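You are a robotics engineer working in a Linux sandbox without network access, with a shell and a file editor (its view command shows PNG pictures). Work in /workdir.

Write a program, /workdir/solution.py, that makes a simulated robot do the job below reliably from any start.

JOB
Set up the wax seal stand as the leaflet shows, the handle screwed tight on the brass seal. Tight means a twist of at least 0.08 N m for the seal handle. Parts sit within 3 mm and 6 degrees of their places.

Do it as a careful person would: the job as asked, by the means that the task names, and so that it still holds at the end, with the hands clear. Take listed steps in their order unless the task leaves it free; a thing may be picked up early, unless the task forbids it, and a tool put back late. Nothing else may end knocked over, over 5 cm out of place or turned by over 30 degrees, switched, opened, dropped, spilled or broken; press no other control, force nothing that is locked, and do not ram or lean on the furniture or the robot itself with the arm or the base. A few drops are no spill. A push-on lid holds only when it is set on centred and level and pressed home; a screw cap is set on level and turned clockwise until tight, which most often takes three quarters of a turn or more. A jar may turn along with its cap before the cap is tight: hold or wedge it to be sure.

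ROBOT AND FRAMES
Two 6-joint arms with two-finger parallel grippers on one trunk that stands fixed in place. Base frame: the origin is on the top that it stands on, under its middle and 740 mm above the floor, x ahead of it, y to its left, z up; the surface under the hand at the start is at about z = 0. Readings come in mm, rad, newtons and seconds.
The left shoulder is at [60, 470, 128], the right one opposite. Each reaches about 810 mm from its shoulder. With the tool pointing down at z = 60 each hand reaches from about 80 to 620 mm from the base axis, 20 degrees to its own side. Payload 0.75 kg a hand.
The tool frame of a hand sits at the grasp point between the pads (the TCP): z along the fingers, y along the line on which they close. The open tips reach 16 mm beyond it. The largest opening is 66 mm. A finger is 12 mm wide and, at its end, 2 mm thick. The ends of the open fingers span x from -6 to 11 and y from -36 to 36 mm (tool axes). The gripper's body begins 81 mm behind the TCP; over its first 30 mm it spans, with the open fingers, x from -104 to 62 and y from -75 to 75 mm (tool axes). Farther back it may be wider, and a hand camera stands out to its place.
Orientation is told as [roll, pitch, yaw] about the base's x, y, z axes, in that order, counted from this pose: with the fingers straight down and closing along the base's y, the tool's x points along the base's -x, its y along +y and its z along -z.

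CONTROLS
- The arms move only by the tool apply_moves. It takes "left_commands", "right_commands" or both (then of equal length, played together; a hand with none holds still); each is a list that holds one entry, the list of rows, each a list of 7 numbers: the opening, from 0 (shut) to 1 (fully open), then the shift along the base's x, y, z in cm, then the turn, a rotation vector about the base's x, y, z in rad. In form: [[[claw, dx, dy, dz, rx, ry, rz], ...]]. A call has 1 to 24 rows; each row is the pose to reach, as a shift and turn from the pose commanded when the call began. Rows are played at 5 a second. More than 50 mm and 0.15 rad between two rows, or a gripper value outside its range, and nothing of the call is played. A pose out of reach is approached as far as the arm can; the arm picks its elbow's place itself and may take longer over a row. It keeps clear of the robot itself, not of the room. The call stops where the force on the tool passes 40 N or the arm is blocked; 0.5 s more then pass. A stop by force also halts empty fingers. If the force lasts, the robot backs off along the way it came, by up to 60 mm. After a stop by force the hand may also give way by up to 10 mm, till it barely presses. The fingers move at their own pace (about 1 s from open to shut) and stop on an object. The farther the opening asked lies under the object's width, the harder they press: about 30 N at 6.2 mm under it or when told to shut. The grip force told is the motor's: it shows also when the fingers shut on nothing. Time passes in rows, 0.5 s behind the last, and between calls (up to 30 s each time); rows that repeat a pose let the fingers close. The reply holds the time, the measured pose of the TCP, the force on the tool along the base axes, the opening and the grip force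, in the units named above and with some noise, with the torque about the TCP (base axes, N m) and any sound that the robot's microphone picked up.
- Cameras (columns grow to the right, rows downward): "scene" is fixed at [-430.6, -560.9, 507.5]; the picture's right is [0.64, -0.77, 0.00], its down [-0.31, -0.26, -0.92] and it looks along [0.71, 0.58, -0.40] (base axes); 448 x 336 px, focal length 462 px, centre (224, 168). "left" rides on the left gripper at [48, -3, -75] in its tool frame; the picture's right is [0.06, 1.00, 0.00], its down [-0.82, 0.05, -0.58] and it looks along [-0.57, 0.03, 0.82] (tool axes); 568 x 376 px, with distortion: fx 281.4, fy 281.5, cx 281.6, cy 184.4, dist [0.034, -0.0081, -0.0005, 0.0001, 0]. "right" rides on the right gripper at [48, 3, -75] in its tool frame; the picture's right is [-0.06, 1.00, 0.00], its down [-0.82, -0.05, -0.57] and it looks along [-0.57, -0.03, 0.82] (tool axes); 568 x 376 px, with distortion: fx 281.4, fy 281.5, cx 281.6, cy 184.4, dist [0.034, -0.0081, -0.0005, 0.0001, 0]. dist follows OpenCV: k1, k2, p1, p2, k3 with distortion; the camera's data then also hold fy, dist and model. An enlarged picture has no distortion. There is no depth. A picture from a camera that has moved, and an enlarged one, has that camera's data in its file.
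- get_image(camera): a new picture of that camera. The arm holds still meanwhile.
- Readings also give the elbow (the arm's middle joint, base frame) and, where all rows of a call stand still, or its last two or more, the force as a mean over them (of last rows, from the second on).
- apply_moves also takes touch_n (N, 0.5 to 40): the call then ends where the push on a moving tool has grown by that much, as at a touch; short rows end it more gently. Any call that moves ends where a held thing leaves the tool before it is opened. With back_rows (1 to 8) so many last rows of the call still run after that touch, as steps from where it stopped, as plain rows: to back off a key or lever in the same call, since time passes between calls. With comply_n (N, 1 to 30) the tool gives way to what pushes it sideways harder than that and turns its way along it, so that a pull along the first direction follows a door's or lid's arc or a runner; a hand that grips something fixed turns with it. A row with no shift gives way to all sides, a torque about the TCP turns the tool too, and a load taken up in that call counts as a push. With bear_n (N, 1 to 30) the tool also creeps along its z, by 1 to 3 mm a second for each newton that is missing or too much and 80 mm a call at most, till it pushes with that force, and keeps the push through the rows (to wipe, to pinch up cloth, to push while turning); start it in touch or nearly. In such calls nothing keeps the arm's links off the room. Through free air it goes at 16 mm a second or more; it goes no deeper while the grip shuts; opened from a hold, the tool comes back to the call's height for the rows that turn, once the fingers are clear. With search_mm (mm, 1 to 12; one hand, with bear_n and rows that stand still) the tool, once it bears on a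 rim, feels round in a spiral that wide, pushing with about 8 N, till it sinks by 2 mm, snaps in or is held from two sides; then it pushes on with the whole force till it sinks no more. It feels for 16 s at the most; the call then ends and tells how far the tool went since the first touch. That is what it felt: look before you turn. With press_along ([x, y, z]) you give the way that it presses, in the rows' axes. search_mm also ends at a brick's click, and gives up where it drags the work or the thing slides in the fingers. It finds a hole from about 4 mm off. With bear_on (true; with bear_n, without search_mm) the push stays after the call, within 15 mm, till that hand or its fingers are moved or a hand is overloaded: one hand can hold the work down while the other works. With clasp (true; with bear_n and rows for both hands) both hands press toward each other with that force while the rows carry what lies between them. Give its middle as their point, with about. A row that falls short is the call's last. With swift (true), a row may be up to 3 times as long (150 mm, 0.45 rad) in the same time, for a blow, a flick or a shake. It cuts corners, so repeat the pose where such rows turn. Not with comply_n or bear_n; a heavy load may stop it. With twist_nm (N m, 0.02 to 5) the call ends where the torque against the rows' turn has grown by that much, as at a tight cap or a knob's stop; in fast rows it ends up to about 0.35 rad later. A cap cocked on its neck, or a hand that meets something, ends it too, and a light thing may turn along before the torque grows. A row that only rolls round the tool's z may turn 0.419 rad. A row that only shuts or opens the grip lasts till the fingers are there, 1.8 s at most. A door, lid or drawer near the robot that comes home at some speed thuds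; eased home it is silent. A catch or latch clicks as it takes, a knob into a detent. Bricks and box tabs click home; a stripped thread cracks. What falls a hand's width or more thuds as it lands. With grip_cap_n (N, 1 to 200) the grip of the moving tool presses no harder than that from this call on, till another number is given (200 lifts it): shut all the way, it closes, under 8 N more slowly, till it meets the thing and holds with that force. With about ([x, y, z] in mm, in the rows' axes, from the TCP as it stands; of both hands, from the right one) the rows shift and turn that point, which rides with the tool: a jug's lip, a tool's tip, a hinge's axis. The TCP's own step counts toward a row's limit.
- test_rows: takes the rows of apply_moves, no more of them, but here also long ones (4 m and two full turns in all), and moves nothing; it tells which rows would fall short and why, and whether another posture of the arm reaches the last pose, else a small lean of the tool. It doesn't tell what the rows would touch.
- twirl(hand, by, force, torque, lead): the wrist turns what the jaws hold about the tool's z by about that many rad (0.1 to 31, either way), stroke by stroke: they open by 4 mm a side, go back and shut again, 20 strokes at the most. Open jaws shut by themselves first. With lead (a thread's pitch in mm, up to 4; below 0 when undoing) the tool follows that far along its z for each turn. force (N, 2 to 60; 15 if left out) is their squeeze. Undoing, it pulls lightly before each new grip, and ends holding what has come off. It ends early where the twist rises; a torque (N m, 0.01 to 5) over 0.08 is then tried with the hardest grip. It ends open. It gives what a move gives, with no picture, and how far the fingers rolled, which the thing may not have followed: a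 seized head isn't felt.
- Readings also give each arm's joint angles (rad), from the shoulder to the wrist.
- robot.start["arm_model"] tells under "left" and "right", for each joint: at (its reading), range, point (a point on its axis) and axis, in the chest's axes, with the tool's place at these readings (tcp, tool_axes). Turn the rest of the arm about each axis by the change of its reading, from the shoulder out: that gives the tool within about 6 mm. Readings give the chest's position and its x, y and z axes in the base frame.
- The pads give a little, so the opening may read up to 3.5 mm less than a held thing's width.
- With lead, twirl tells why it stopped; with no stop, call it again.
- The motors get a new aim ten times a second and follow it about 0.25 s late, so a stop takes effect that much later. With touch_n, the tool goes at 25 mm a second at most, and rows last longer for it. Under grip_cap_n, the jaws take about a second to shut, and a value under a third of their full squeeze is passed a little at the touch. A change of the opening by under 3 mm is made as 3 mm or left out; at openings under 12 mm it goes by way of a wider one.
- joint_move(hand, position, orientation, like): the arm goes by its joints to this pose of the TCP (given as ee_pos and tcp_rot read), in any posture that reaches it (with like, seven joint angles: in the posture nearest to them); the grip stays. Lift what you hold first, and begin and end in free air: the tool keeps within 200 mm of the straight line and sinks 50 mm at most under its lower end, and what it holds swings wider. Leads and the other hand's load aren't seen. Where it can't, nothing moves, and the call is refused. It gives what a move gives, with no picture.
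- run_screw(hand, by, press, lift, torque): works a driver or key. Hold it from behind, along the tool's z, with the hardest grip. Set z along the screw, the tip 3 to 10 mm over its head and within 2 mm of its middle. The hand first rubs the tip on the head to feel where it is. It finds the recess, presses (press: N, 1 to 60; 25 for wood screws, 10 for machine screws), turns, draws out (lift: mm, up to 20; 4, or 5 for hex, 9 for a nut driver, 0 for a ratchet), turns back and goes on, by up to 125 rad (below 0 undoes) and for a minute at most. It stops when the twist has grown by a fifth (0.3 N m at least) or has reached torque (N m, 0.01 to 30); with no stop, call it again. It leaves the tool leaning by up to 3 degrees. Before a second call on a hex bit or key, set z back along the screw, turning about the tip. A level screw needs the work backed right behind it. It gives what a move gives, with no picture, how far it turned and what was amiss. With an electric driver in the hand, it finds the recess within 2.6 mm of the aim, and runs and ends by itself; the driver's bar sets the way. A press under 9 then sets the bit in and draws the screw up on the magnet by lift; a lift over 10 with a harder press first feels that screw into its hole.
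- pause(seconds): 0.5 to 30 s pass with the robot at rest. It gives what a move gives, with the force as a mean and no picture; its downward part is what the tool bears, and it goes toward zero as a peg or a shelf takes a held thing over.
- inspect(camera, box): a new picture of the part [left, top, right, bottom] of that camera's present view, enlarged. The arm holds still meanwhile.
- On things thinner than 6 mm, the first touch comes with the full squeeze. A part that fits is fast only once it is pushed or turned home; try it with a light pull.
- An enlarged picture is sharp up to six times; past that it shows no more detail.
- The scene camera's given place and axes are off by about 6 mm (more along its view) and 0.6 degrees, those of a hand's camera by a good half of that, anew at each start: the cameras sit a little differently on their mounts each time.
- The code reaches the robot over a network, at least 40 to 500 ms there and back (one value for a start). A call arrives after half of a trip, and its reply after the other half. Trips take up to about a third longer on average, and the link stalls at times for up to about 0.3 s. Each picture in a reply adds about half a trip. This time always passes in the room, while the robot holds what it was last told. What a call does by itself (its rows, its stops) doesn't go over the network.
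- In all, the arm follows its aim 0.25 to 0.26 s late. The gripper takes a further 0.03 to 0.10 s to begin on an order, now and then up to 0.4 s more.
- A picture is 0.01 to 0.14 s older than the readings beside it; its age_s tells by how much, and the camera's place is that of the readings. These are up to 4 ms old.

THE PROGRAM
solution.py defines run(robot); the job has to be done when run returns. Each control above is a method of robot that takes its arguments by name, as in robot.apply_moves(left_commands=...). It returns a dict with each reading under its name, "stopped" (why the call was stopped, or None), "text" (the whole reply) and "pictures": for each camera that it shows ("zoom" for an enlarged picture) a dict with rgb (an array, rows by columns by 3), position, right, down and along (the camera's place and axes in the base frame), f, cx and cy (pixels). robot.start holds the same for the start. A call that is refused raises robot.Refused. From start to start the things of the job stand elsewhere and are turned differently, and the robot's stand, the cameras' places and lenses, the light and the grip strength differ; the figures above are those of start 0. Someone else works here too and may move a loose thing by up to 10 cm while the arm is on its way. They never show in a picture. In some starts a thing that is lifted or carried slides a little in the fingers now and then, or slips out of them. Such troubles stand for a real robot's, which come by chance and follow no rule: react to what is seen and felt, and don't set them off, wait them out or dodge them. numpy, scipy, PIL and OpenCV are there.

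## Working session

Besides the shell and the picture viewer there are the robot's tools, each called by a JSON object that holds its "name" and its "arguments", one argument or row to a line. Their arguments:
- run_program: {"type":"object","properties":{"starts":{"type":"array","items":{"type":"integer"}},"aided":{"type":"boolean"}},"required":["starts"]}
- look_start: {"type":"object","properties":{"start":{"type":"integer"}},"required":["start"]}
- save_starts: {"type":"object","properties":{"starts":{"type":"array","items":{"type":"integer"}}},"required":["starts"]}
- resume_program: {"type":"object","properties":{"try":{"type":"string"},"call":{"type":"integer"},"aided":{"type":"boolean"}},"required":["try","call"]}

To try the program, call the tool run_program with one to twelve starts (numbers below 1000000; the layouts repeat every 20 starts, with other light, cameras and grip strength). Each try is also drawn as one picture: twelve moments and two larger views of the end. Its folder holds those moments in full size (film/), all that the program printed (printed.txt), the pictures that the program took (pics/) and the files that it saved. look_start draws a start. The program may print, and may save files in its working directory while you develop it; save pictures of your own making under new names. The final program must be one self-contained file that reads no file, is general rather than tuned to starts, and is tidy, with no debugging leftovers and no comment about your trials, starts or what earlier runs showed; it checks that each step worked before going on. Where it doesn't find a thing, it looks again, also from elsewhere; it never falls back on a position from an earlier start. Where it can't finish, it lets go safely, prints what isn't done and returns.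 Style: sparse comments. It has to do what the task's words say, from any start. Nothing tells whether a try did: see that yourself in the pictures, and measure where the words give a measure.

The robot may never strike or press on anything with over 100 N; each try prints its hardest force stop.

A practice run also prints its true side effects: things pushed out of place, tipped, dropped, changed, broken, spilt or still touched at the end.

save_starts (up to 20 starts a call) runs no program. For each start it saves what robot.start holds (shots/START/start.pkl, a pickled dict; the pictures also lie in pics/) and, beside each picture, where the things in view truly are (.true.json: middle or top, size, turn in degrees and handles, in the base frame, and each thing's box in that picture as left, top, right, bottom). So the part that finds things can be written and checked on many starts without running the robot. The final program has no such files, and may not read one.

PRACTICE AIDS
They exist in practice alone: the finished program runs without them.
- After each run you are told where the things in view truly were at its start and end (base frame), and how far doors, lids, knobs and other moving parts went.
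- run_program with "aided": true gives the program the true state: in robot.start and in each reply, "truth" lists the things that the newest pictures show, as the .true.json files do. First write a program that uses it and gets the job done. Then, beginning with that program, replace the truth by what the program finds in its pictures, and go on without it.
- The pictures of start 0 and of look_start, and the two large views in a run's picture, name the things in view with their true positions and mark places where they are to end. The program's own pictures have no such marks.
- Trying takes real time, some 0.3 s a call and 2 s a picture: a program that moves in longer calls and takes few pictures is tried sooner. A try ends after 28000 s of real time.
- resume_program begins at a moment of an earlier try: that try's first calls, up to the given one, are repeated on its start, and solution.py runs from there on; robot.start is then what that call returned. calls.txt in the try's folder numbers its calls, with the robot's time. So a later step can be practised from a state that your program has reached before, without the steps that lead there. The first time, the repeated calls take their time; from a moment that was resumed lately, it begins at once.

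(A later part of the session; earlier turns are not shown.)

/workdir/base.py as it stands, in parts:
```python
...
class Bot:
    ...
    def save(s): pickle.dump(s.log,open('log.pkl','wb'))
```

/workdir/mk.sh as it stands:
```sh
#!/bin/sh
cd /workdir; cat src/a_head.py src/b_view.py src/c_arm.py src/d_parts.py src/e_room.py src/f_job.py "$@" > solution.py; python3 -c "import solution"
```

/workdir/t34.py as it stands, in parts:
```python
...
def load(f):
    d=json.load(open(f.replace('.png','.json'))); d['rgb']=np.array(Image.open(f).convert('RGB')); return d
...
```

View /workdir/runs/062_start507/film.png

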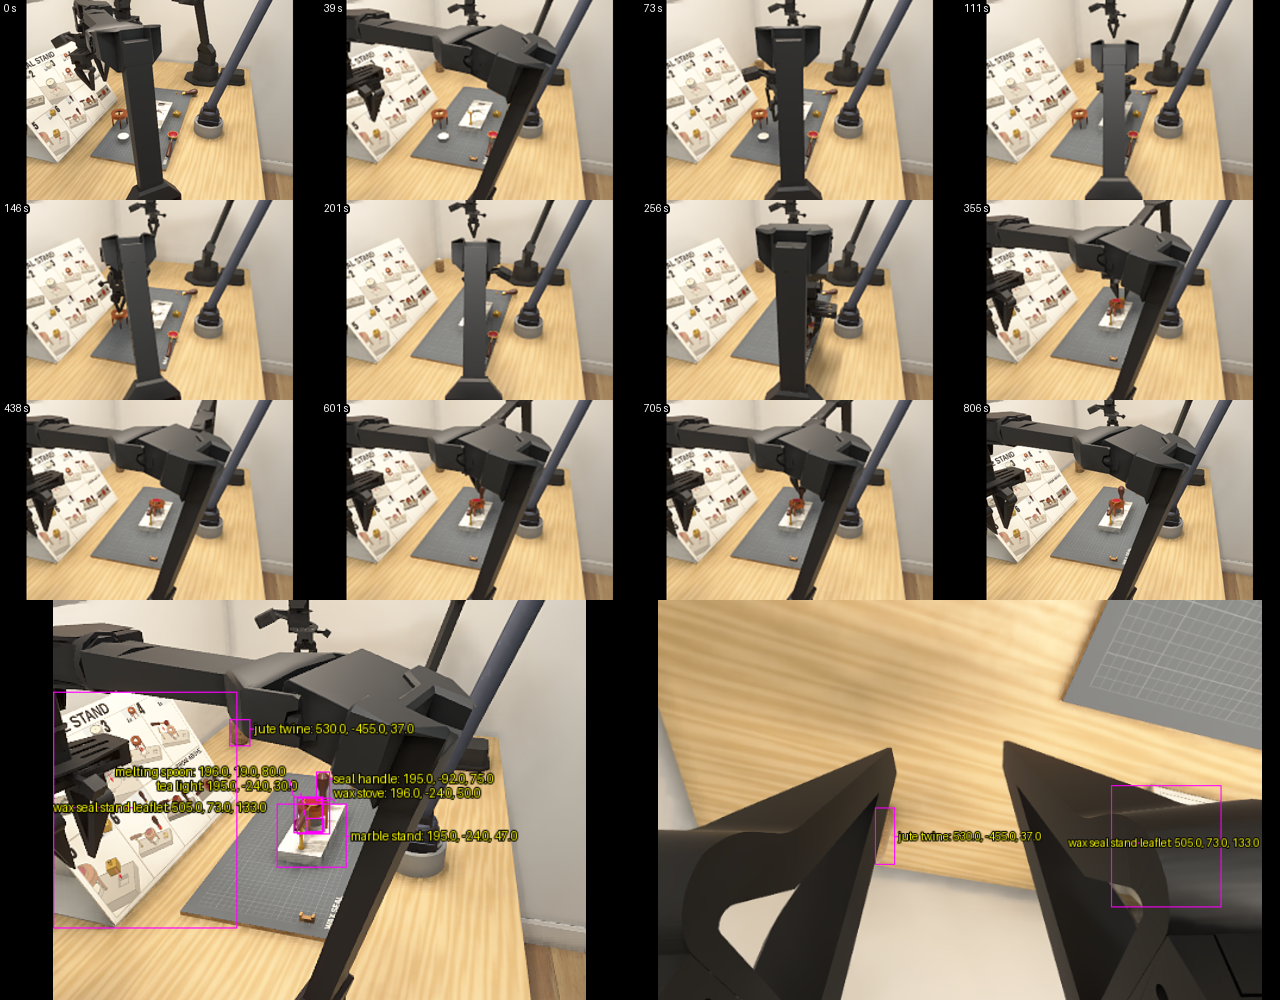

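{"name": "run_program", "arguments": {
  "starts": [512,513,514,515,516,517,518,519,7020,7041,7062,7083]
}}

```text
start 512: the program ran to its end; ended at 696 s after 454 calls; force stops 0; side effects: none; picture: runs/063_start512/film.png
truly, at the start (base frame, mm): tea light middle [345.0, 136.0, 15.0], turned 127.0 degrees; wax stove middle [336.0, -160.0, 35.0], turned 177.0 degrees; melting spoon middle [194.0, 218.0, 13.0], turned -85.0 degrees; brass seal middle [170.0, -23.0, 21.0], turned 79.0 degrees; seal handle middle [161.0, -227.0, 20.0], turned -109.0 degrees; marble stand middle [245.0, -25.0, 47.0], turned -90.0 degrees; wax seal board middle [265.0, -25.0, 10.0], turned -90.0 degrees; wax seal stand leaflet middle [525.0, -35.0, 133.0], turned -85.0 degrees; jute twine middle [580.0, -455.0, 37.0], turned 90.0 degrees
truly, at the end (base frame, mm): tea light middle [245.0, -25.0, 30.0], turned 89.0 degrees; wax stove middle [245.0, -25.0, 50.0], turned -180.0 degrees; melting spoon middle [245.0, 19.0, 80.0], turned -90.0 degrees; brass seal middle [245.0, -93.0, 36.0], turned -2.0 degrees; seal handle middle [245.0, -93.0, 75.0], turned 110.0 degrees; jute twine middle [580.0, -455.0, 37.0], turned 90.0 degrees; marble stand middle [245.0, -25.0, 47.0], turned -90.0 degrees; wax seal board middle [265.0, -25.0, 10.0], turned -90.0 degrees; wax seal stand leaflet middle [525.0, -35.0, 133.0], turned -85.0 degrees
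Done.

start 513: the program ran to its end; ended at 736 s after 462 calls; force stops 0; side effects: none; picture: runs/063_start513/film.png
truly, at the start (base frame, mm): tea light middle [402.0, 180.0, 15.0], turned -72.0 degrees; wax stove middle [304.0, -147.0, 35.0], turned 41.0 degrees; melting spoon middle [242.0, 246.0, 15.0], turned 87.0 degrees; brass seal middle [254.0, -250.0, 16.0], turned 74.0 degrees; seal handle middle [193.0, -151.0, 16.0], turned -126.0 degrees; marble stand middle [295.0, 25.0, 47.0], turned -90.0 degrees; wax seal board middle [315.0, 25.0, 10.0], turned -90.0 degrees; wax seal stand leaflet middle [604.0, -34.0, 133.0], turned -90.0 degrees; jute twine middle [630.0, -405.0, 37.0], turned 90.0 degrees
truly, at the end (base frame, mm): tea light middle [294.0, 25.0, 30.0], turned -117.0 degrees; wax stove middle [295.0, 25.0, 50.0], turned 89.0 degrees; melting spoon middle [295.0, 69.0, 80.0], turned -90.0 degrees; brass seal middle [295.0, -43.0, 36.0], turned 88.0 degrees; seal handle middle [295.0, -43.0, 75.0], turned 141.0 degrees; jute twine middle [630.0, -405.0, 37.0], turned 90.0 degrees; marble stand middle [295.0, 25.0, 47.0], turned -90.0 degrees; wax seal board middle [315.0, 25.0, 10.0], turned -90.0 degrees
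Done.

start 514: the program ran to its end; ended at 721 s after 429 calls; force stops 0; side effects: none; picture: runs/063_start514/film.png
truly, at the start (base frame, mm): tea light middle [298.0, 97.0, 15.0], turned 177.0 degrees; wax stove middle [298.0, -86.0, 35.0], turned -18.0 degrees; melting spoon middle [91.0, 231.0, 11.0], turned -125.0 degrees; seal handle middle [28.0, -265.0, 12.0], turned -123.0 degrees; wax seal stand leaflet middle [479.0, 112.0, 133.0], turned -90.0 degrees; marble stand middle [195.0, 25.0, 47.0], turned -90.0 degrees; wax seal board middle [215.0, 25.0, 10.0], turned -90.0 degrees; jute twine middle [530.0, -405.0, 37.0], turned 90.0 degrees
truly, at the end (base frame, mm): tea light middle [195.0, 25.0, 30.0], turned -175.0 degrees; wax stove middle [195.0, 25.0, 50.0], turned 0.0 degrees; melting spoon middle [195.0, 68.0, 80.0], turned -90.0 degrees; brass seal middle [195.0, -43.0, 36.0], turned 88.0 degrees; seal handle middle [195.0, -43.0, 75.0], turned -58.0 degrees; jute twine middle [530.0, -405.0, 37.0], turned 90.0 degrees; envelope pack middle [520.0, 515.0, 10.0], turned -83.0 degrees; wax seal stand leaflet middle [479.0, 112.0, 133.0], turned -90.0 degrees; marble stand middle [195.0, 25.0, 47.0], turned -90.0 degrees
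Done.

start 515: the program ran to its end; ended at 866 s after 480 calls; force stops 0; side effects: none; picture: runs/063_start515/film.png
truly, at the start (base frame, mm): tea light middle [297.0, -58.0, 15.0], turned -164.0 degrees; wax stove middle [314.0, 100.0, 35.0], turned 67.0 degrees; melting spoon middle [159.0, 222.0, 15.0], turned -18.0 degrees; brass seal middle [214.0, -249.0, 16.0], turned -68.0 degrees; seal handle middle [131.0, -179.0, 20.0], turned 111.0 degrees; wax seal stand leaflet middle [514.0, 16.0, 133.0], turned -90.0 degrees; marble stand middle [195.0, 25.0, 47.0], turned -90.0 degrees; wax seal board middle [215.0, 25.0, 10.0], turned -90.0 degrees; jute twine middle [530.0, -405.0, 37.0], turned 90.0 degrees
truly, at the end (base frame, mm): tea light middle [195.0, 24.0, 30.0], turned -167.0 degrees; wax stove middle [195.0, 24.0, 50.0], turned 90.0 degrees; melting spoon middle [195.0, 68.0, 80.0], turned -90.0 degrees; brass seal middle [195.0, -43.0, 36.0], turned 88.0 degrees; seal handle middle [195.0, -43.0, 75.0], turned 125.0 degrees; jute twine middle [530.0, -405.0, 37.0], turned 90.0 degrees; marble stand middle [195.0, 25.0, 47.0], turned -90.0 degrees; wax seal stand leaflet middle [514.0, 16.0, 133.0], turned -90.0 degrees; wax seal board middle [215.0, 25.0, 10.0], turned -90.0 degrees
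Done.

start 516: the program ran to its end; ended at 852 s after 457 calls; force stops 0; side effects: none; picture: runs/063_start516/film.png
truly, at the start (base frame, mm): tea light middle [345.0, 88.0, 15.0], turned -19.0 degrees; wax stove middle [262.0, -151.0, 35.0], turned 156.0 degrees; melting spoon middle [246.0, 306.0, 12.0], turned -85.0 degrees; brass seal middle [147.0, -187.0, 21.0], turned -3.0 degrees; seal handle middle [342.0, -214.0, 19.0], turned -96.0 degrees; marble stand middle [245.0, 25.0, 47.0], turned -90.0 degrees; wax seal board middle [265.0, 25.0, 10.0], turned -90.0 degrees; wax seal stand leaflet middle [535.0, -5.0, 133.0], turned -94.0 degrees; jute twine middle [580.0, -405.0, 37.0], turned 90.0 degrees
truly, at the end (base frame, mm): tea light middle [245.0, 26.0, 30.0], turned -14.0 degrees; wax stove middle [244.0, 25.0, 50.0], turned 180.0 degrees; melting spoon middle [245.0, 69.0, 80.0], turned -90.0 degrees; brass seal middle [245.0, -43.0, 36.0], turned -2.0 degrees; seal handle middle [245.0, -43.0, 75.0], turned -36.0 degrees; jute twine middle [580.0, -405.0, 37.0], turned 90.0 degrees; envelope pack middle [570.0, 515.0, 10.0], turned -83.0 degrees; marble stand middle [245.0, 25.0, 47.0], turned -90.0 degrees; wax seal board middle [265.0, 25.0, 10.0], turned -90.0 degrees
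Done.

start 517: the program ran to its end; ended at 744 s after 473 calls; force stops 0; side effects: none; picture: runs/063_start517/film.png
truly, at the start (base frame, mm): tea light middle [338.0, 5.0, 14.0], turned 94.0 degrees; wax stove middle [294.0, -75.0, 35.0], turned -167.0 degrees; melting spoon middle [86.0, 197.0, 12.0], turned -17.0 degrees; brass seal middle [175.0, -152.0, 21.0], turned -17.0 degrees; seal handle middle [124.0, -187.0, 20.0], turned -61.0 degrees; wax seal stand leaflet middle [492.0, -61.0, 133.0], turned -89.0 degrees; marble stand middle [195.0, -25.0, 47.0], turned -90.0 degrees; wax seal board middle [215.0, -25.0, 10.0], turned -90.0 degrees; jute twine middle [530.0, -455.0, 37.0], turned 90.0 degrees
truly, at the end (base frame, mm): tea light middle [195.0, -25.0, 30.0], turned 97.0 degrees; wax stove middle [195.0, -25.0, 50.0], turned 180.0 degrees; melting spoon middle [195.0, 19.0, 80.0], turned -90.0 degrees; brass seal middle [195.0, -93.0, 36.0], turned -2.0 degrees; seal handle middle [195.0, -93.0, 75.0], turned 169.0 degrees; jute twine middle [530.0, -455.0, 37.0], turned 90.0 degrees; wax seal stand leaflet middle [492.0, -61.0, 133.0], turned -89.0 degrees; marble stand middle [195.0, -25.0, 47.0], turned -90.0 degrees
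Done.

start 518: the program ran to its end; ended at 724 s after 471 calls; force stops 0; side effects: none; picture: runs/063_start518/film.png
truly, at the start (base frame, mm): tea light middle [422.0, 127.0, 15.0], turned -105.0 degrees; wax stove middle [417.0, -291.0, 35.0], turned -27.0 degrees; melting spoon middle [256.0, 81.0, 15.0], turned -179.0 degrees; brass seal middle [291.0, -245.0, 21.0], turned 4.0 degrees; seal handle middle [287.0, -413.0, 12.0], turned -138.0 degrees; marble stand middle [295.0, -75.0, 47.0], turned -90.0 degrees; wax seal board middle [315.0, -75.0, 10.0], turned -90.0 degrees; wax seal stand leaflet middle [575.0, -127.0, 133.0], turned -91.0 degrees
truly, at the end (base frame, mm): tea light middle [295.0, -76.0, 30.0], turned -139.0 degrees; wax stove middle [295.0, -75.0, 50.0], turned -1.0 degrees; melting spoon middle [296.0, -32.0, 80.0], turned -91.0 degrees; brass seal middle [295.0, -144.0, 36.0], turned -1.0 degrees; seal handle middle [295.0, -144.0, 75.0], turned -132.0 degrees; jute twine middle [630.0, -505.0, 37.0], turned 90.0 degrees; marble stand middle [295.0, -76.0, 47.0], turned -90.0 degrees; wax seal stand leaflet middle [575.0, -127.0, 133.0], turned -91.0 degrees; wax seal board middle [315.0, -75.0, 10.0], turned -90.0 degrees
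Done.

start 519: the program ran to its end; ended at 993 s after 562 calls; force stops 0; side effects: none; picture: runs/063_start519/film.png
truly, at the start (base frame, mm): tea light middle [374.0, 1.0, 15.0], turned 173.0 degrees; wax stove middle [272.0, -212.0, 35.0], turned -146.0 degrees; melting spoon middle [215.0, 223.0, 15.0], turned 165.0 degrees; brass seal middle [147.0, -163.0, 21.0], turned 147.0 degrees; seal handle middle [365.0, -271.0, 20.0], turned -166.0 degrees; marble stand middle [245.0, -25.0, 47.0], turned -90.0 degrees; wax seal board middle [265.0, -25.0, 10.0], turned -90.0 degrees; wax seal stand leaflet middle [553.0, -113.0, 133.0], turned -91.0 degrees; jute twine middle [580.0, -455.0, 37.0], turned 90.0 degrees
truly, at the end (base frame, mm): tea light middle [245.0, -25.0, 30.0], turned 170.0 degrees; wax stove middle [245.0, -25.0, 50.0], turned -90.0 degrees; melting spoon middle [245.0, 18.0, 80.0], turned -90.0 degrees; brass seal middle [245.0, -93.0, 36.0], turned 178.0 degrees; seal handle middle [245.0, -93.0, 75.0], turned 32.0 degrees; jute twine middle [580.0, -455.0, 37.0], turned 90.0 degrees; wax seal stand leaflet middle [553.0, -113.0, 133.0], turned -91.0 degrees; marble stand middle [245.0, -25.0, 47.0], turned -90.0 degrees; wax seal board middle [265.0, -25.0, 10.0], turned -90.0 degrees
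Done.

start 7020: the program ran to its end; ended at 636 s after 434 calls; force stops 0; side effects: none; picture: runs/063_start7020/film.png
truly, at the start (base frame, mm): tea light middle [281.0, -31.0, 15.0], turned 124.0 degrees; wax stove middle [317.0, -195.0, 35.0], turned -108.0 degrees; melting spoon middle [261.0, 190.0, 11.0], turned 158.0 degrees; brass seal middle [103.0, -192.0, 21.0], turned 160.0 degrees; seal handle middle [158.0, -219.0, 20.0], turned 135.0 degrees; marble stand middle [195.0, -75.0, 47.0], turned -90.0 degrees; wax seal board middle [215.0, -75.0, 10.0], turned -90.0 degrees; wax seal stand leaflet middle [481.0, -130.0, 133.0], turned -92.0 degrees; jute twine middle [530.0, -505.0, 37.0], turned 90.0 degrees
truly, at the end (base frame, mm): tea light middle [195.0, -75.0, 30.0], turned 123.0 degrees; wax stove middle [195.0, -75.0, 50.0], turned -91.0 degrees; melting spoon middle [195.0, -31.0, 80.0], turned -89.0 degrees; brass seal middle [195.0, -143.0, 36.0], turned 88.0 degrees; seal handle middle [195.0, -143.0, 75.0], turned 164.0 degrees; jute twine middle [530.0, -505.0, 37.0], turned 90.0 degrees; wax seal stand leaflet middle [481.0, -130.0, 133.0], turned -92.0 degrees; marble stand middle [195.0, -75.0, 47.0], turned -90.0 degrees; wax seal board middle [215.0, -75.0, 10.0], turned -90.0 degrees
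Done.

start 7041: the program ran to its end; ended at 749 s after 432 calls; force stops 0; side effects: none; picture: runs/063_start7041/film.png
truly, at the start (base frame, mm): tea light middle [334.0, 185.0, 15.0], turned -46.0 degrees; wax stove middle [357.0, 35.0, 35.0], turned -45.0 degrees; melting spoon middle [170.0, 222.0, 14.0], turned 7.0 degrees; brass seal middle [132.0, -231.0, 17.0], turned -123.0 degrees; seal handle middle [226.0, -133.0, 20.0], turned -179.0 degrees; wax seal stand leaflet middle [526.0, -28.0, 133.0], turned -89.0 degrees; marble stand middle [245.0, 25.0, 47.0], turned -90.0 degrees; wax seal board middle [265.0, 25.0, 10.0], turned -90.0 degrees; jute twine middle [580.0, -405.0, 37.0], turned 90.0 degrees; envelope pack middle [570.0, 515.0, 10.0], turned -83.0 degrees
truly, at the end (base frame, mm): tea light middle [245.0, 26.0, 30.0], turned -57.0 degrees; wax stove middle [245.0, 25.0, 50.0], turned -90.0 degrees; melting spoon middle [245.0, 68.0, 80.0], turned -90.0 degrees; brass seal middle [245.0, -43.0, 36.0], turned 178.0 degrees; seal handle middle [245.0, -43.0, 75.0], turned 99.0 degrees; jute twine middle [580.0, -405.0, 37.0], turned 90.0 degrees; envelope pack middle [570.0, 515.0, 10.0], turned -83.0 degrees; marble stand middle [245.0, 25.0, 47.0], turned -90.0 degrees; wax seal board middle [265.0, 25.0, 10.0], turned -90.0 degrees; wax seal stand leaflet middle [526.0, -28.0, 133.0], turned -89.0 degrees
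Done.

start 7062: the program ran to its end; ended at 874 s after 462 calls; force stops 0; side effects: none; picture: runs/063_start7062/film.png
truly, at the start (base frame, mm): tea light middle [306.0, 90.0, 15.0], turned 148.0 degrees; wax stove middle [301.0, -110.0, 35.0], turned 121.0 degrees; melting spoon middle [155.0, 246.0, 15.0], turned 25.0 degrees; brass seal middle [107.0, -220.0, 21.0], turned 28.0 degrees; seal handle middle [276.0, -205.0, 20.0], turned 94.0 degrees; wax seal stand leaflet middle [484.0, 8.0, 133.0], turned -94.0 degrees; marble stand middle [195.0, 25.0, 47.0], turned -90.0 degrees; wax seal board middle [215.0, 25.0, 10.0], turned -90.0 degrees; jute twine middle [530.0, -405.0, 37.0], turned 90.0 degrees
truly, at the end (base frame, mm): tea light middle [195.0, 26.0, 30.0], turned 150.0 degrees; wax stove middle [195.0, 26.0, 50.0], turned 180.0 degrees; melting spoon middle [196.0, 69.0, 80.0], turned -90.0 degrees; brass seal middle [195.0, -43.0, 36.0], turned -2.0 degrees; seal handle middle [195.0, -43.0, 75.0], turned 104.0 degrees; jute twine middle [530.0, -405.0, 37.0], turned 90.0 degrees; envelope pack middle [520.0, 515.0, 10.0], turned -83.0 degrees; marble stand middle [195.0, 25.0, 47.0], turned -90.0 degrees; wax seal board middle [215.0, 25.0, 10.0], turned -90.0 degrees; wax seal stand leaflet middle [484.0, 8.0, 133.0], turned -94.0 degrees
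Done.

start 7083: the program ran to its end; ended at 688 s after 458 calls; force stops 0; side effects: none; picture: runs/063_start7083/film.png
truly, at the start (base frame, mm): tea light middle [290.0, 8.0, 15.0], turned -75.0 degrees; wax stove middle [281.0, -138.0, 35.0], turned 162.0 degrees; melting spoon middle [241.0, 254.0, 15.0], turned 14.0 degrees; brass seal middle [125.0, -185.0, 21.0], turned -173.0 degrees; seal handle middle [300.0, -233.0, 17.0], turned -90.0 degrees; wax seal stand leaflet middle [480.0, 91.0, 133.0], turned -86.0 degrees; marble stand middle [195.0, 25.0, 47.0], turned -90.0 degrees; wax seal board middle [215.0, 25.0, 10.0], turned -90.0 degrees; jute twine middle [530.0, -405.0, 37.0], turned 90.0 degrees
truly, at the end (base frame, mm): tea light middle [195.0, 26.0, 30.0], turned -71.0 degrees; wax stove middle [195.0, 25.0, 50.0], turned 180.0 degrees; melting spoon middle [194.0, 69.0, 80.0], turned -90.0 degrees; brass seal middle [195.0, -43.0, 36.0], turned 178.0 degrees; seal handle middle [195.0, -43.0, 75.0], turned -138.0 degrees; jute twine middle [530.0, -405.0, 37.0], turned 90.0 degrees; wax seal stand leaflet middle [480.0, 91.0, 133.0], turned -86.0 degrees; marble stand middle [195.0, 25.0, 47.0], turned -90.0 degrees
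Done.
```

```bash
cd /workdir && cat replay.py | cut -c1-220; ls runs/062_start500 runs/062_start500/pics | head -30; head -5 runs/062_start500/calls.txt; cat runs/062_start500/pics/$(ls runs/062_start500/pics | grep json | sed -n 20p) | head -c 900
```

```text
"""python3 replay.py <rundir> <state.pkl> : replays a try's pictures through the dev build"""
import sys, pickle, json, glob, os, numpy as np
from PIL import Image
run, st = sys.argv[1:3]
start = pickle.load(open(st, 'rb'))['start']
files = sorted(f for f in glob.glob(run + '/pics/*.json') if not os.path.basename(f).startswith('000'))
calls = [l.split()[-1] for l in open(run + '/calls.txt')]
os.makedirs('/tmp/replay', exist_ok=True); files = [os.path.abspath(f) for f in files]
sys.path.insert(0, '/workdir'); os.chdir('/tmp/replay')
import solution as S
from solution import *
def pic(f):
    d = json.load(open(f)); d['rgb'] = np.array(Image.open(f[:-5] + '.png').convert('RGB')); return d
class Fake:
    class Refused(Exception): pass
    def __init__(s):
        s.start = start; s.now = dict(start); s.k = 0; s.n = 0
    def put(s, side, pose):
        arm = S._job[0].arms[side == 'right']
        s.now[side + '_ee_pos'] = pose.p; s.now[side + '_tcp_rot'] = Rotation.from_matrix(pose.R @ DOWN).as_euler('xyz')
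    def apply_moves(s, **k):
        s.n += 1
        side = 'left' if 'left_commands' in k else 'right'
        arm = S._job[0].arms[side == 'right']; q = arm.q + arm.lag; p0 = arm.chain(q)[0]
        for row in k[side + '_commands'][0]:
            q = arm.joints_for(p0.moved(np.array(row[1:4]) * 10, row[4:]), q)[0]
        s.q = q; s.put(side, arm.chain(q)[0]); s.now[side + '_grip_width'] = min(row[0] * 66, 65.9)
        j = np.zeros(7); j[JOINTS] = q; s.now[side + '_joint angles'] = j
        return dict(s.now, stopped=None, text='')
    def get_image(s, camera, box=None):
        s.n += 1
        if s.k >= len(files): raise KeyboardInterrupt
        p = pic(files[s.k]); name = os.path.basename(files[s.k]); s.k += 1
        if (box is None) == ('zoom' in name): print('MISMATCH', name); raise KeyboardInterrupt
        arm = S._job[0].arms[camera == 'right']
        if box is None:
            t = View(p).cam @ arm.mount.inv()
            off = arm.chain(arm.q)[0].to(t)
            S.L('PIC', name, 'off', off * [1, 1, 1, 57, 57, 57], 'q', arm.q, '->', arm.joints_for(t, arm.q)[0], arm.joints_for(t, arm.q)[1], t.p)
            q = arm.joints_for(t, arm.q)[0]; s.put(camera, t)
            j = np.zeros(7); j[JOINTS] = q; s.now[camera + '_joint angles'] = j; arm.read(dict(s.now, stopped=None))
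        return dict(s.now, pictures={camera if box is None else 'zoom': p}, text='')
    inspect = get_image
try: S.run(Fake())
except KeyboardInterrupt: pass
job = S._job[0]
if len(sys.argv) > 3: exec(open('/workdir/' + sys.argv[3]).read())
runs/062_start500:
calls.txt
film
film.png
pics
printed.txt
solution.py

runs/062_start500/pics:
000_left.json
000_left.png
000_right.json
000_right.png
000_scene.json
000_scene.png
003_left.json
003_left.png
007_right.json
007_right.png
012_left.json
012_left.png
016_left.json
016_left.png
018_left.json
018_left.png
022_left.json
022_left.png
026_right.json
026_right.png
029_right.json
1 1.6 s apply_moves
2 4.1 s apply_moves
3 4.2 s get_image
4 7.0 s apply_moves
5 9.8 s apply_moves
{"position": [239.1, -69.9, 150.3], "right": [-0.0071, -0.9997, -0.0265], "down": [-0.7983, -0.0103, 0.6022], "along": [-0.6023, 0.0254, -0.7979], "f": 683.0, "cx": 291.3, "cy": 297.3, "age_s": 0.041}
```

```bash
cd /workdir && cat > seq.py <<'E'
"""python3 seq.py dirs : one letter a picture; l/r near view, L/R high view (survey or search), z enlarged"""
import sys,glob,json,os
for d in sys.argv[1:]:
    s=''; high=[]
    for f in sorted(glob.glob(d+'/pics/*.json')):
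        n=os.path.basename(f)
        if n.startswith('000'): continue
        j=json.load(open(f)); c=n[4]
        if c!='z' and j['position'][2]>232: c=c.upper(); high.append(int(n[:3]))
        s+=c
    s=s.replace('lz','a').replace('rz','b')
    print(d[10:],s,[h for h in high if h>45])
E
python3 seq.py runs/061_start387 runs/061_start400 runs/062_* runs/063_*
```

```text
tart387 LRLLLLRRRRlaaaaaaaalaaaaaalaaaaaarbbbbbbbbbrbbabRrbbbrbbbbbbbbbbbbbbbbbbab [368]
tart400 LRLLLLRRRRrbbbbbbrbbbbbblaaaaaarbbbbbbrbbbrbbbbbbbbbbbbbbbbbab []
tart500 LRLLLLRRRRrbbbbbbbbbrbbbbbbblaaalaaaaaarbbbbbbbbbbbrbbbrbrbbbbbbbbbbbbbbbbbab []
tart501 LRLLLLRRRRaaaaaaalalaaaaaaalaaaaaarbbbbbbbbrbbbrbbbbbbbbbbbbbbbbbab []
tart502 LRLLLLRRRRlaaaaaaarbbbbbbbalaaaaaarbbbbbbrbbbrbbbbbbbbbbbbbbbbbab []
tart503 LRLLLLRRRRlaaaaaaaaaarbbbbbblaaaaaarbbbbbbrbbbrbrbbbbbbbbbbbbbbbbbab []
tart504 LRLLLLRRRRlaaaaaarbbbbbbblaaaaaarbbbbbbbrbbbrbbbbbbbbbbbbbbbbbab []
tart505 LRLLLLRRRRlaaaaaarbrbbbbbblaaaaaarbbbbbbbbbrbbbrbbbbbbbbbbbbbbbbbab []
tart506 LRLLLLRRRRlaaaaaalaaaaaalaaaaaalaaaaaaaarbbbrbbbbbbbbbbbbbbbbbab []
tart507 LRLLLLRRRRlaaaaaaalaaaaaaalaaaaaaarbbbbbbbbbbbbbrbbbrbbbbbbbbbbbbbbbbbab []
tart508 LRLLLLRRRRlaaaaaalaaaaaaaaaaalaaaaaarbbbbbbrbbbabrbbbrbrbbbbbbbbbbbbbbbbbab []
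tart509 LRLLLLRRRRazaaaaaarbbbbbbbbblaaaaaarbrbbbbbbrbbbrbbbbbbbbbbbbbbbbbbbab []
tart510 LRLLLLRRRRlalaaaaaarbbbbbblaaaaaarbbbbbbbbbrbbbrbbbrbbbbbbbbbbbbbbbbbbbab []
tart511 LRLLLLRRRRrbbbbbbrbbbbbbblaaaaaalaaaaaaaaaarbbbrbbbbbbbbbbbbbbbbbab []
tart512 LRLLLLRRRRlaaaaaarbbbbbbbblaaaaaarbbbbbbrbbbrbbbbbbbbbbbbbbbbbbab []
tart513 LRLLLLRRRRlaaaaaaaarbbbbbblaaaaaarbbbbbbrbbbrbbbbbbbbbbbbbbbbbab []
tart514 LRLLLLRRRRaalaaaaaarbbbbbblaaaaaarbbbbbbrbbbabrbbbbbbbbbbbbbbbbbab []
tart515 LRLLLLRRRRrbbbbbbbbbalaaaaaalaaaaaarbbbbbbrbbbrbbbbbbbbbbbbbbbbbab []
tart516 LRLLLLRRRRlaaaaaarbrbbbbbblaaaaaarbbbbbbbbbrbbbrbbbbbbbbbbbbbbbbbbbab []
tart517 LRLLLLRRRRrbbbrbbbbbbbrbbbbbblaaaaaarbrbbbbbbrbbbrbbbbbbbbbbbbbbbbbab []
tart518 LRLLLLRRRRaaaaaaaabrbbbbbbaaaaaaarbbbbbbbbbbbrbbbrbbbbbbbbbbbbbbbbbab []
tart519 LRLLLLRRRRrbbbbbbrbrbbbbbbbaaaaaaarbbbbbbbbbrbbbrbbbrbbbbbbbbbbbbbbbbbab []
tart7020 LRLLLLRRRRrbbbbbbrbbbbbblaaaaaarbbbbbbbbbbbrbbbbbbbbbbbbbbbbbbab []
tart7041 LRLLLLRRRRlalaaaaaalalaaaaaalaaaaaarbbbbbbrbbbrbbbbbbbbbbbbbbbbbab []
tart7062 LRLLLLRRRRlaLalaaaaaabbbbbbbblaaaaaarbbbbbbbbrbbbrbbbbbbbbbbbbbbbbbab [48]
tart7083 LRLLLLRRRRlaaaaaarbbbbbbblaaaaaarbbbbbbbbbrbbbrbbbbbbbbbbbbbbbbbab []
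```

```bash
cd /workdir && cat > mo.py <<'E'
"""python3 mo.py run:from:count ... : one row of enlarged pictures for each, counted from picture number `from` of the non-start pictures"""
import sys,glob,os,cv2,numpy as np
from PIL import Image
rows=[]
for a in sys.argv[1:]:
    d,i,n=a.split(':'); d=glob.glob('runs/06*_start'+d)[-1]
    fs=[f for f in sorted(glob.glob(d+'/pics/*.png')) if not os.path.basename(f).startswith('000')]
    ev=[]
    for k,f in enumerate(fs):
        if 'zoom' in f and 'zoom' not in fs[k-1]: ev[-1]=f
        else: ev.append(f)
    ims=[]
    for f in ev[int(i):int(i)+int(n)]:
        im=np.array(Image.open(f).convert('RGB').resize((180,130))); cv2.putText(im,d.split('start')[1]+' '+os.path.basename(f)[:5],(2,12),0,.42,(0,255,0),1); ims.append(im)
    rows.append(np.hstack(ims))
w=max(r.shape[1] for r in rows)
Image.fromarray(np.vstack([np.pad(r,((0,2),(0,w-r.shape[1]),(0,0))) for r in rows])).save('m.png')
E
python3 mo.py 508:43:9 514:40:9 7062:10:9 500:28:9 510:43:9 519:42:9
```

```text
(no output)
```

View /workdir/m.png

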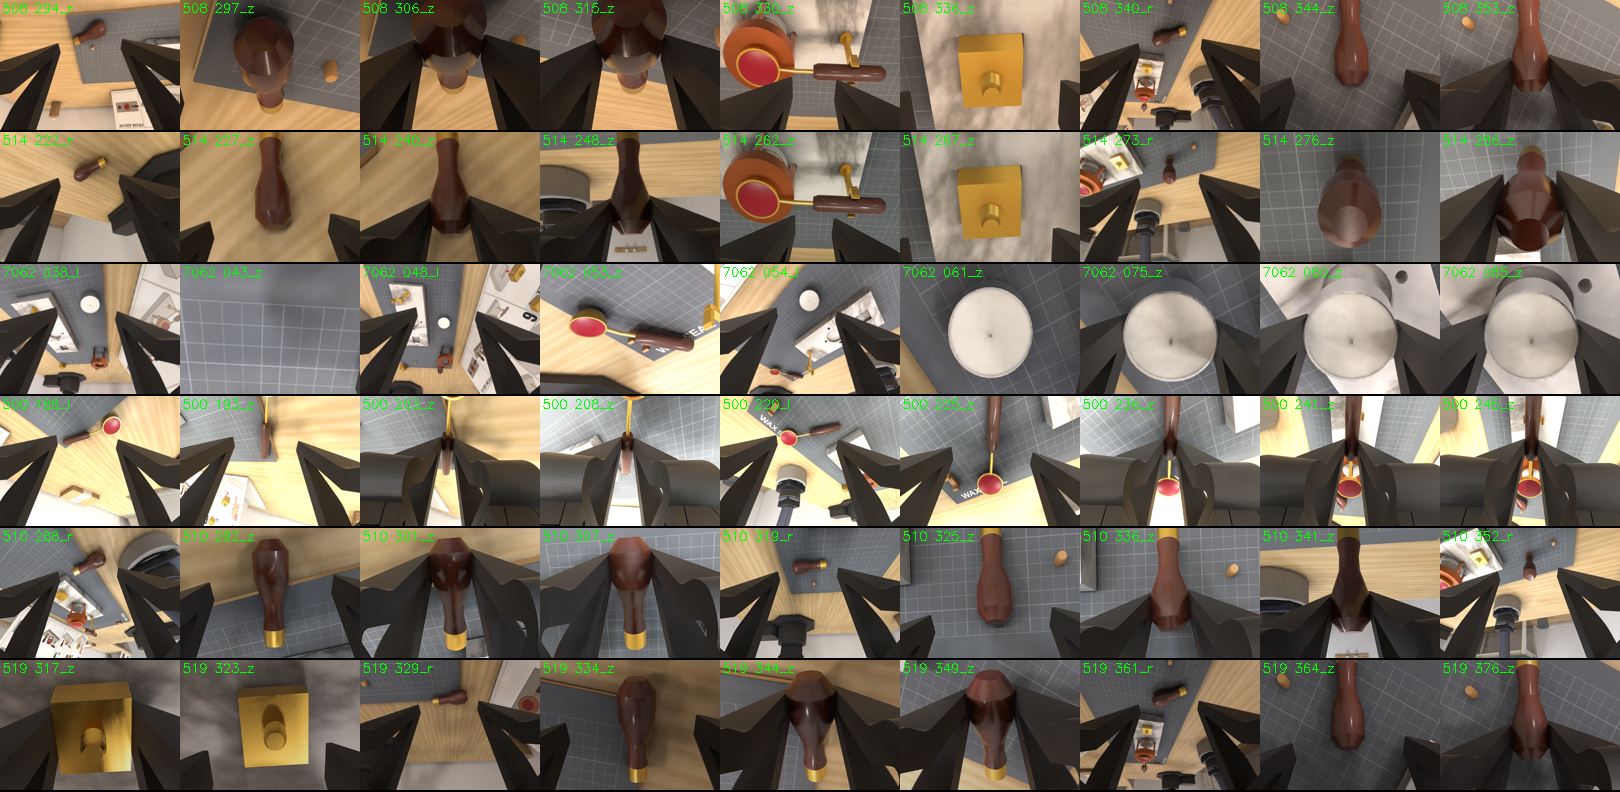

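```bash
cd /workdir && python3 - <<'E'
import glob,os,json
for d,lo,hi in (('runs/062_start508',306,341),('runs/063_start514',240,274),('runs/062_start510',301,320)):
    calls=[l.split() for l in open(d+'/calls.txt')]
    pics=[os.path.basename(f) for f in sorted(glob.glob(d+'/pics/*.json')) if not os.path.basename(f).startswith('000')]
    k=0; out=[]; t=0
    for c in calls:
        name=c[-1]; dt=float(c[1])-t; t=float(c[1])
        if name in('get_image','inspect'):
            p=pics[k]; k+=1; cur=int(p[:3]); name=p[:-5]
        else: name=name[:2]
        if k and lo<=cur<hi: out.append('%s:%s(%.1f)'%(c[0],name,dt))
    print(d,' '.join(out))
E
```

```text
runs/062_start508 268:306_zoom(0.5) 269:ap(2.8) 270:ap(1.3) 271:ap(2.1) 272:ap(5.5) 273:ap(4.4) 274:ap(2.1) 275:314_right(0.2) 276:315_zoom(0.5) 277:ap(2.9) 278:ap(1.3) 279:ap(1.4) 280:ap(1.3) 281:ap(1.3) 282:ap(1.7) 283:ap(1.7) 284:ap(1.9) 285:ap(5.5) 286:ap(1.5) 287:ap(1.2) 288:ap(4.3) 289:329_left(0.2) 290:330_zoom(0.4) 291:ap(4.7) 292:ap(1.2) 293:ap(4.6) 294:335_right(0.3) 295:336_zoom(0.4) 296:ap(8.4) 297:ap(4.9) 298:ap(1.1) 299:340_right(0.3) 300:ap(3.8)
runs/063_start514 205:240_zoom(0.4) 206:ap(5.6) 207:ap(1.3) 208:ap(7.9) 209:ap(4.5) 210:ap(1.9) 211:247_right(0.2) 212:248_zoom(0.4) 213:ap(1.9) 214:ap(1.3) 215:ap(1.1) 216:ap(1.1) 217:ap(1.3) 218:ap(1.3) 219:ap(1.7) 220:ap(5.7) 221:ap(0.9) 222:ap(1.0) 223:ap(4.6) 224:261_left(0.2) 225:262_zoom(0.4) 226:ap(5.1) 227:ap(1.0) 228:ap(4.8) 229:266_right(0.2) 230:267_zoom(0.5) 231:ap(2.2) 232:ap(5.8) 233:ap(1.5) 234:ap(1.1) 235:273_right(0.2) 236:ap(4.0)
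runs/062_start510 265:301_zoom(0.3) 266:ap(2.2) 267:ap(2.0) 268:ap(1.8) 269:306_right(0.1) 270:307_zoom(0.3) 271:ap(1.7) 272:ap(1.2) 273:ap(1.0) 274:ap(1.0) 275:ap(1.3) 276:ap(1.4) 277:ap(1.6) 278:ap(8.2) 279:ap(4.2) 280:ap(1.0) 281:319_right(0.1) 282:ap(3.2) 283:ap(5.4) 284:ap(3.4) 285:ap(2.6)
```

```bash
cd /workdir && cmp solution.py final_candidate2.py && ./mk.sh src/z_log.py
```

```text
(no output)
```

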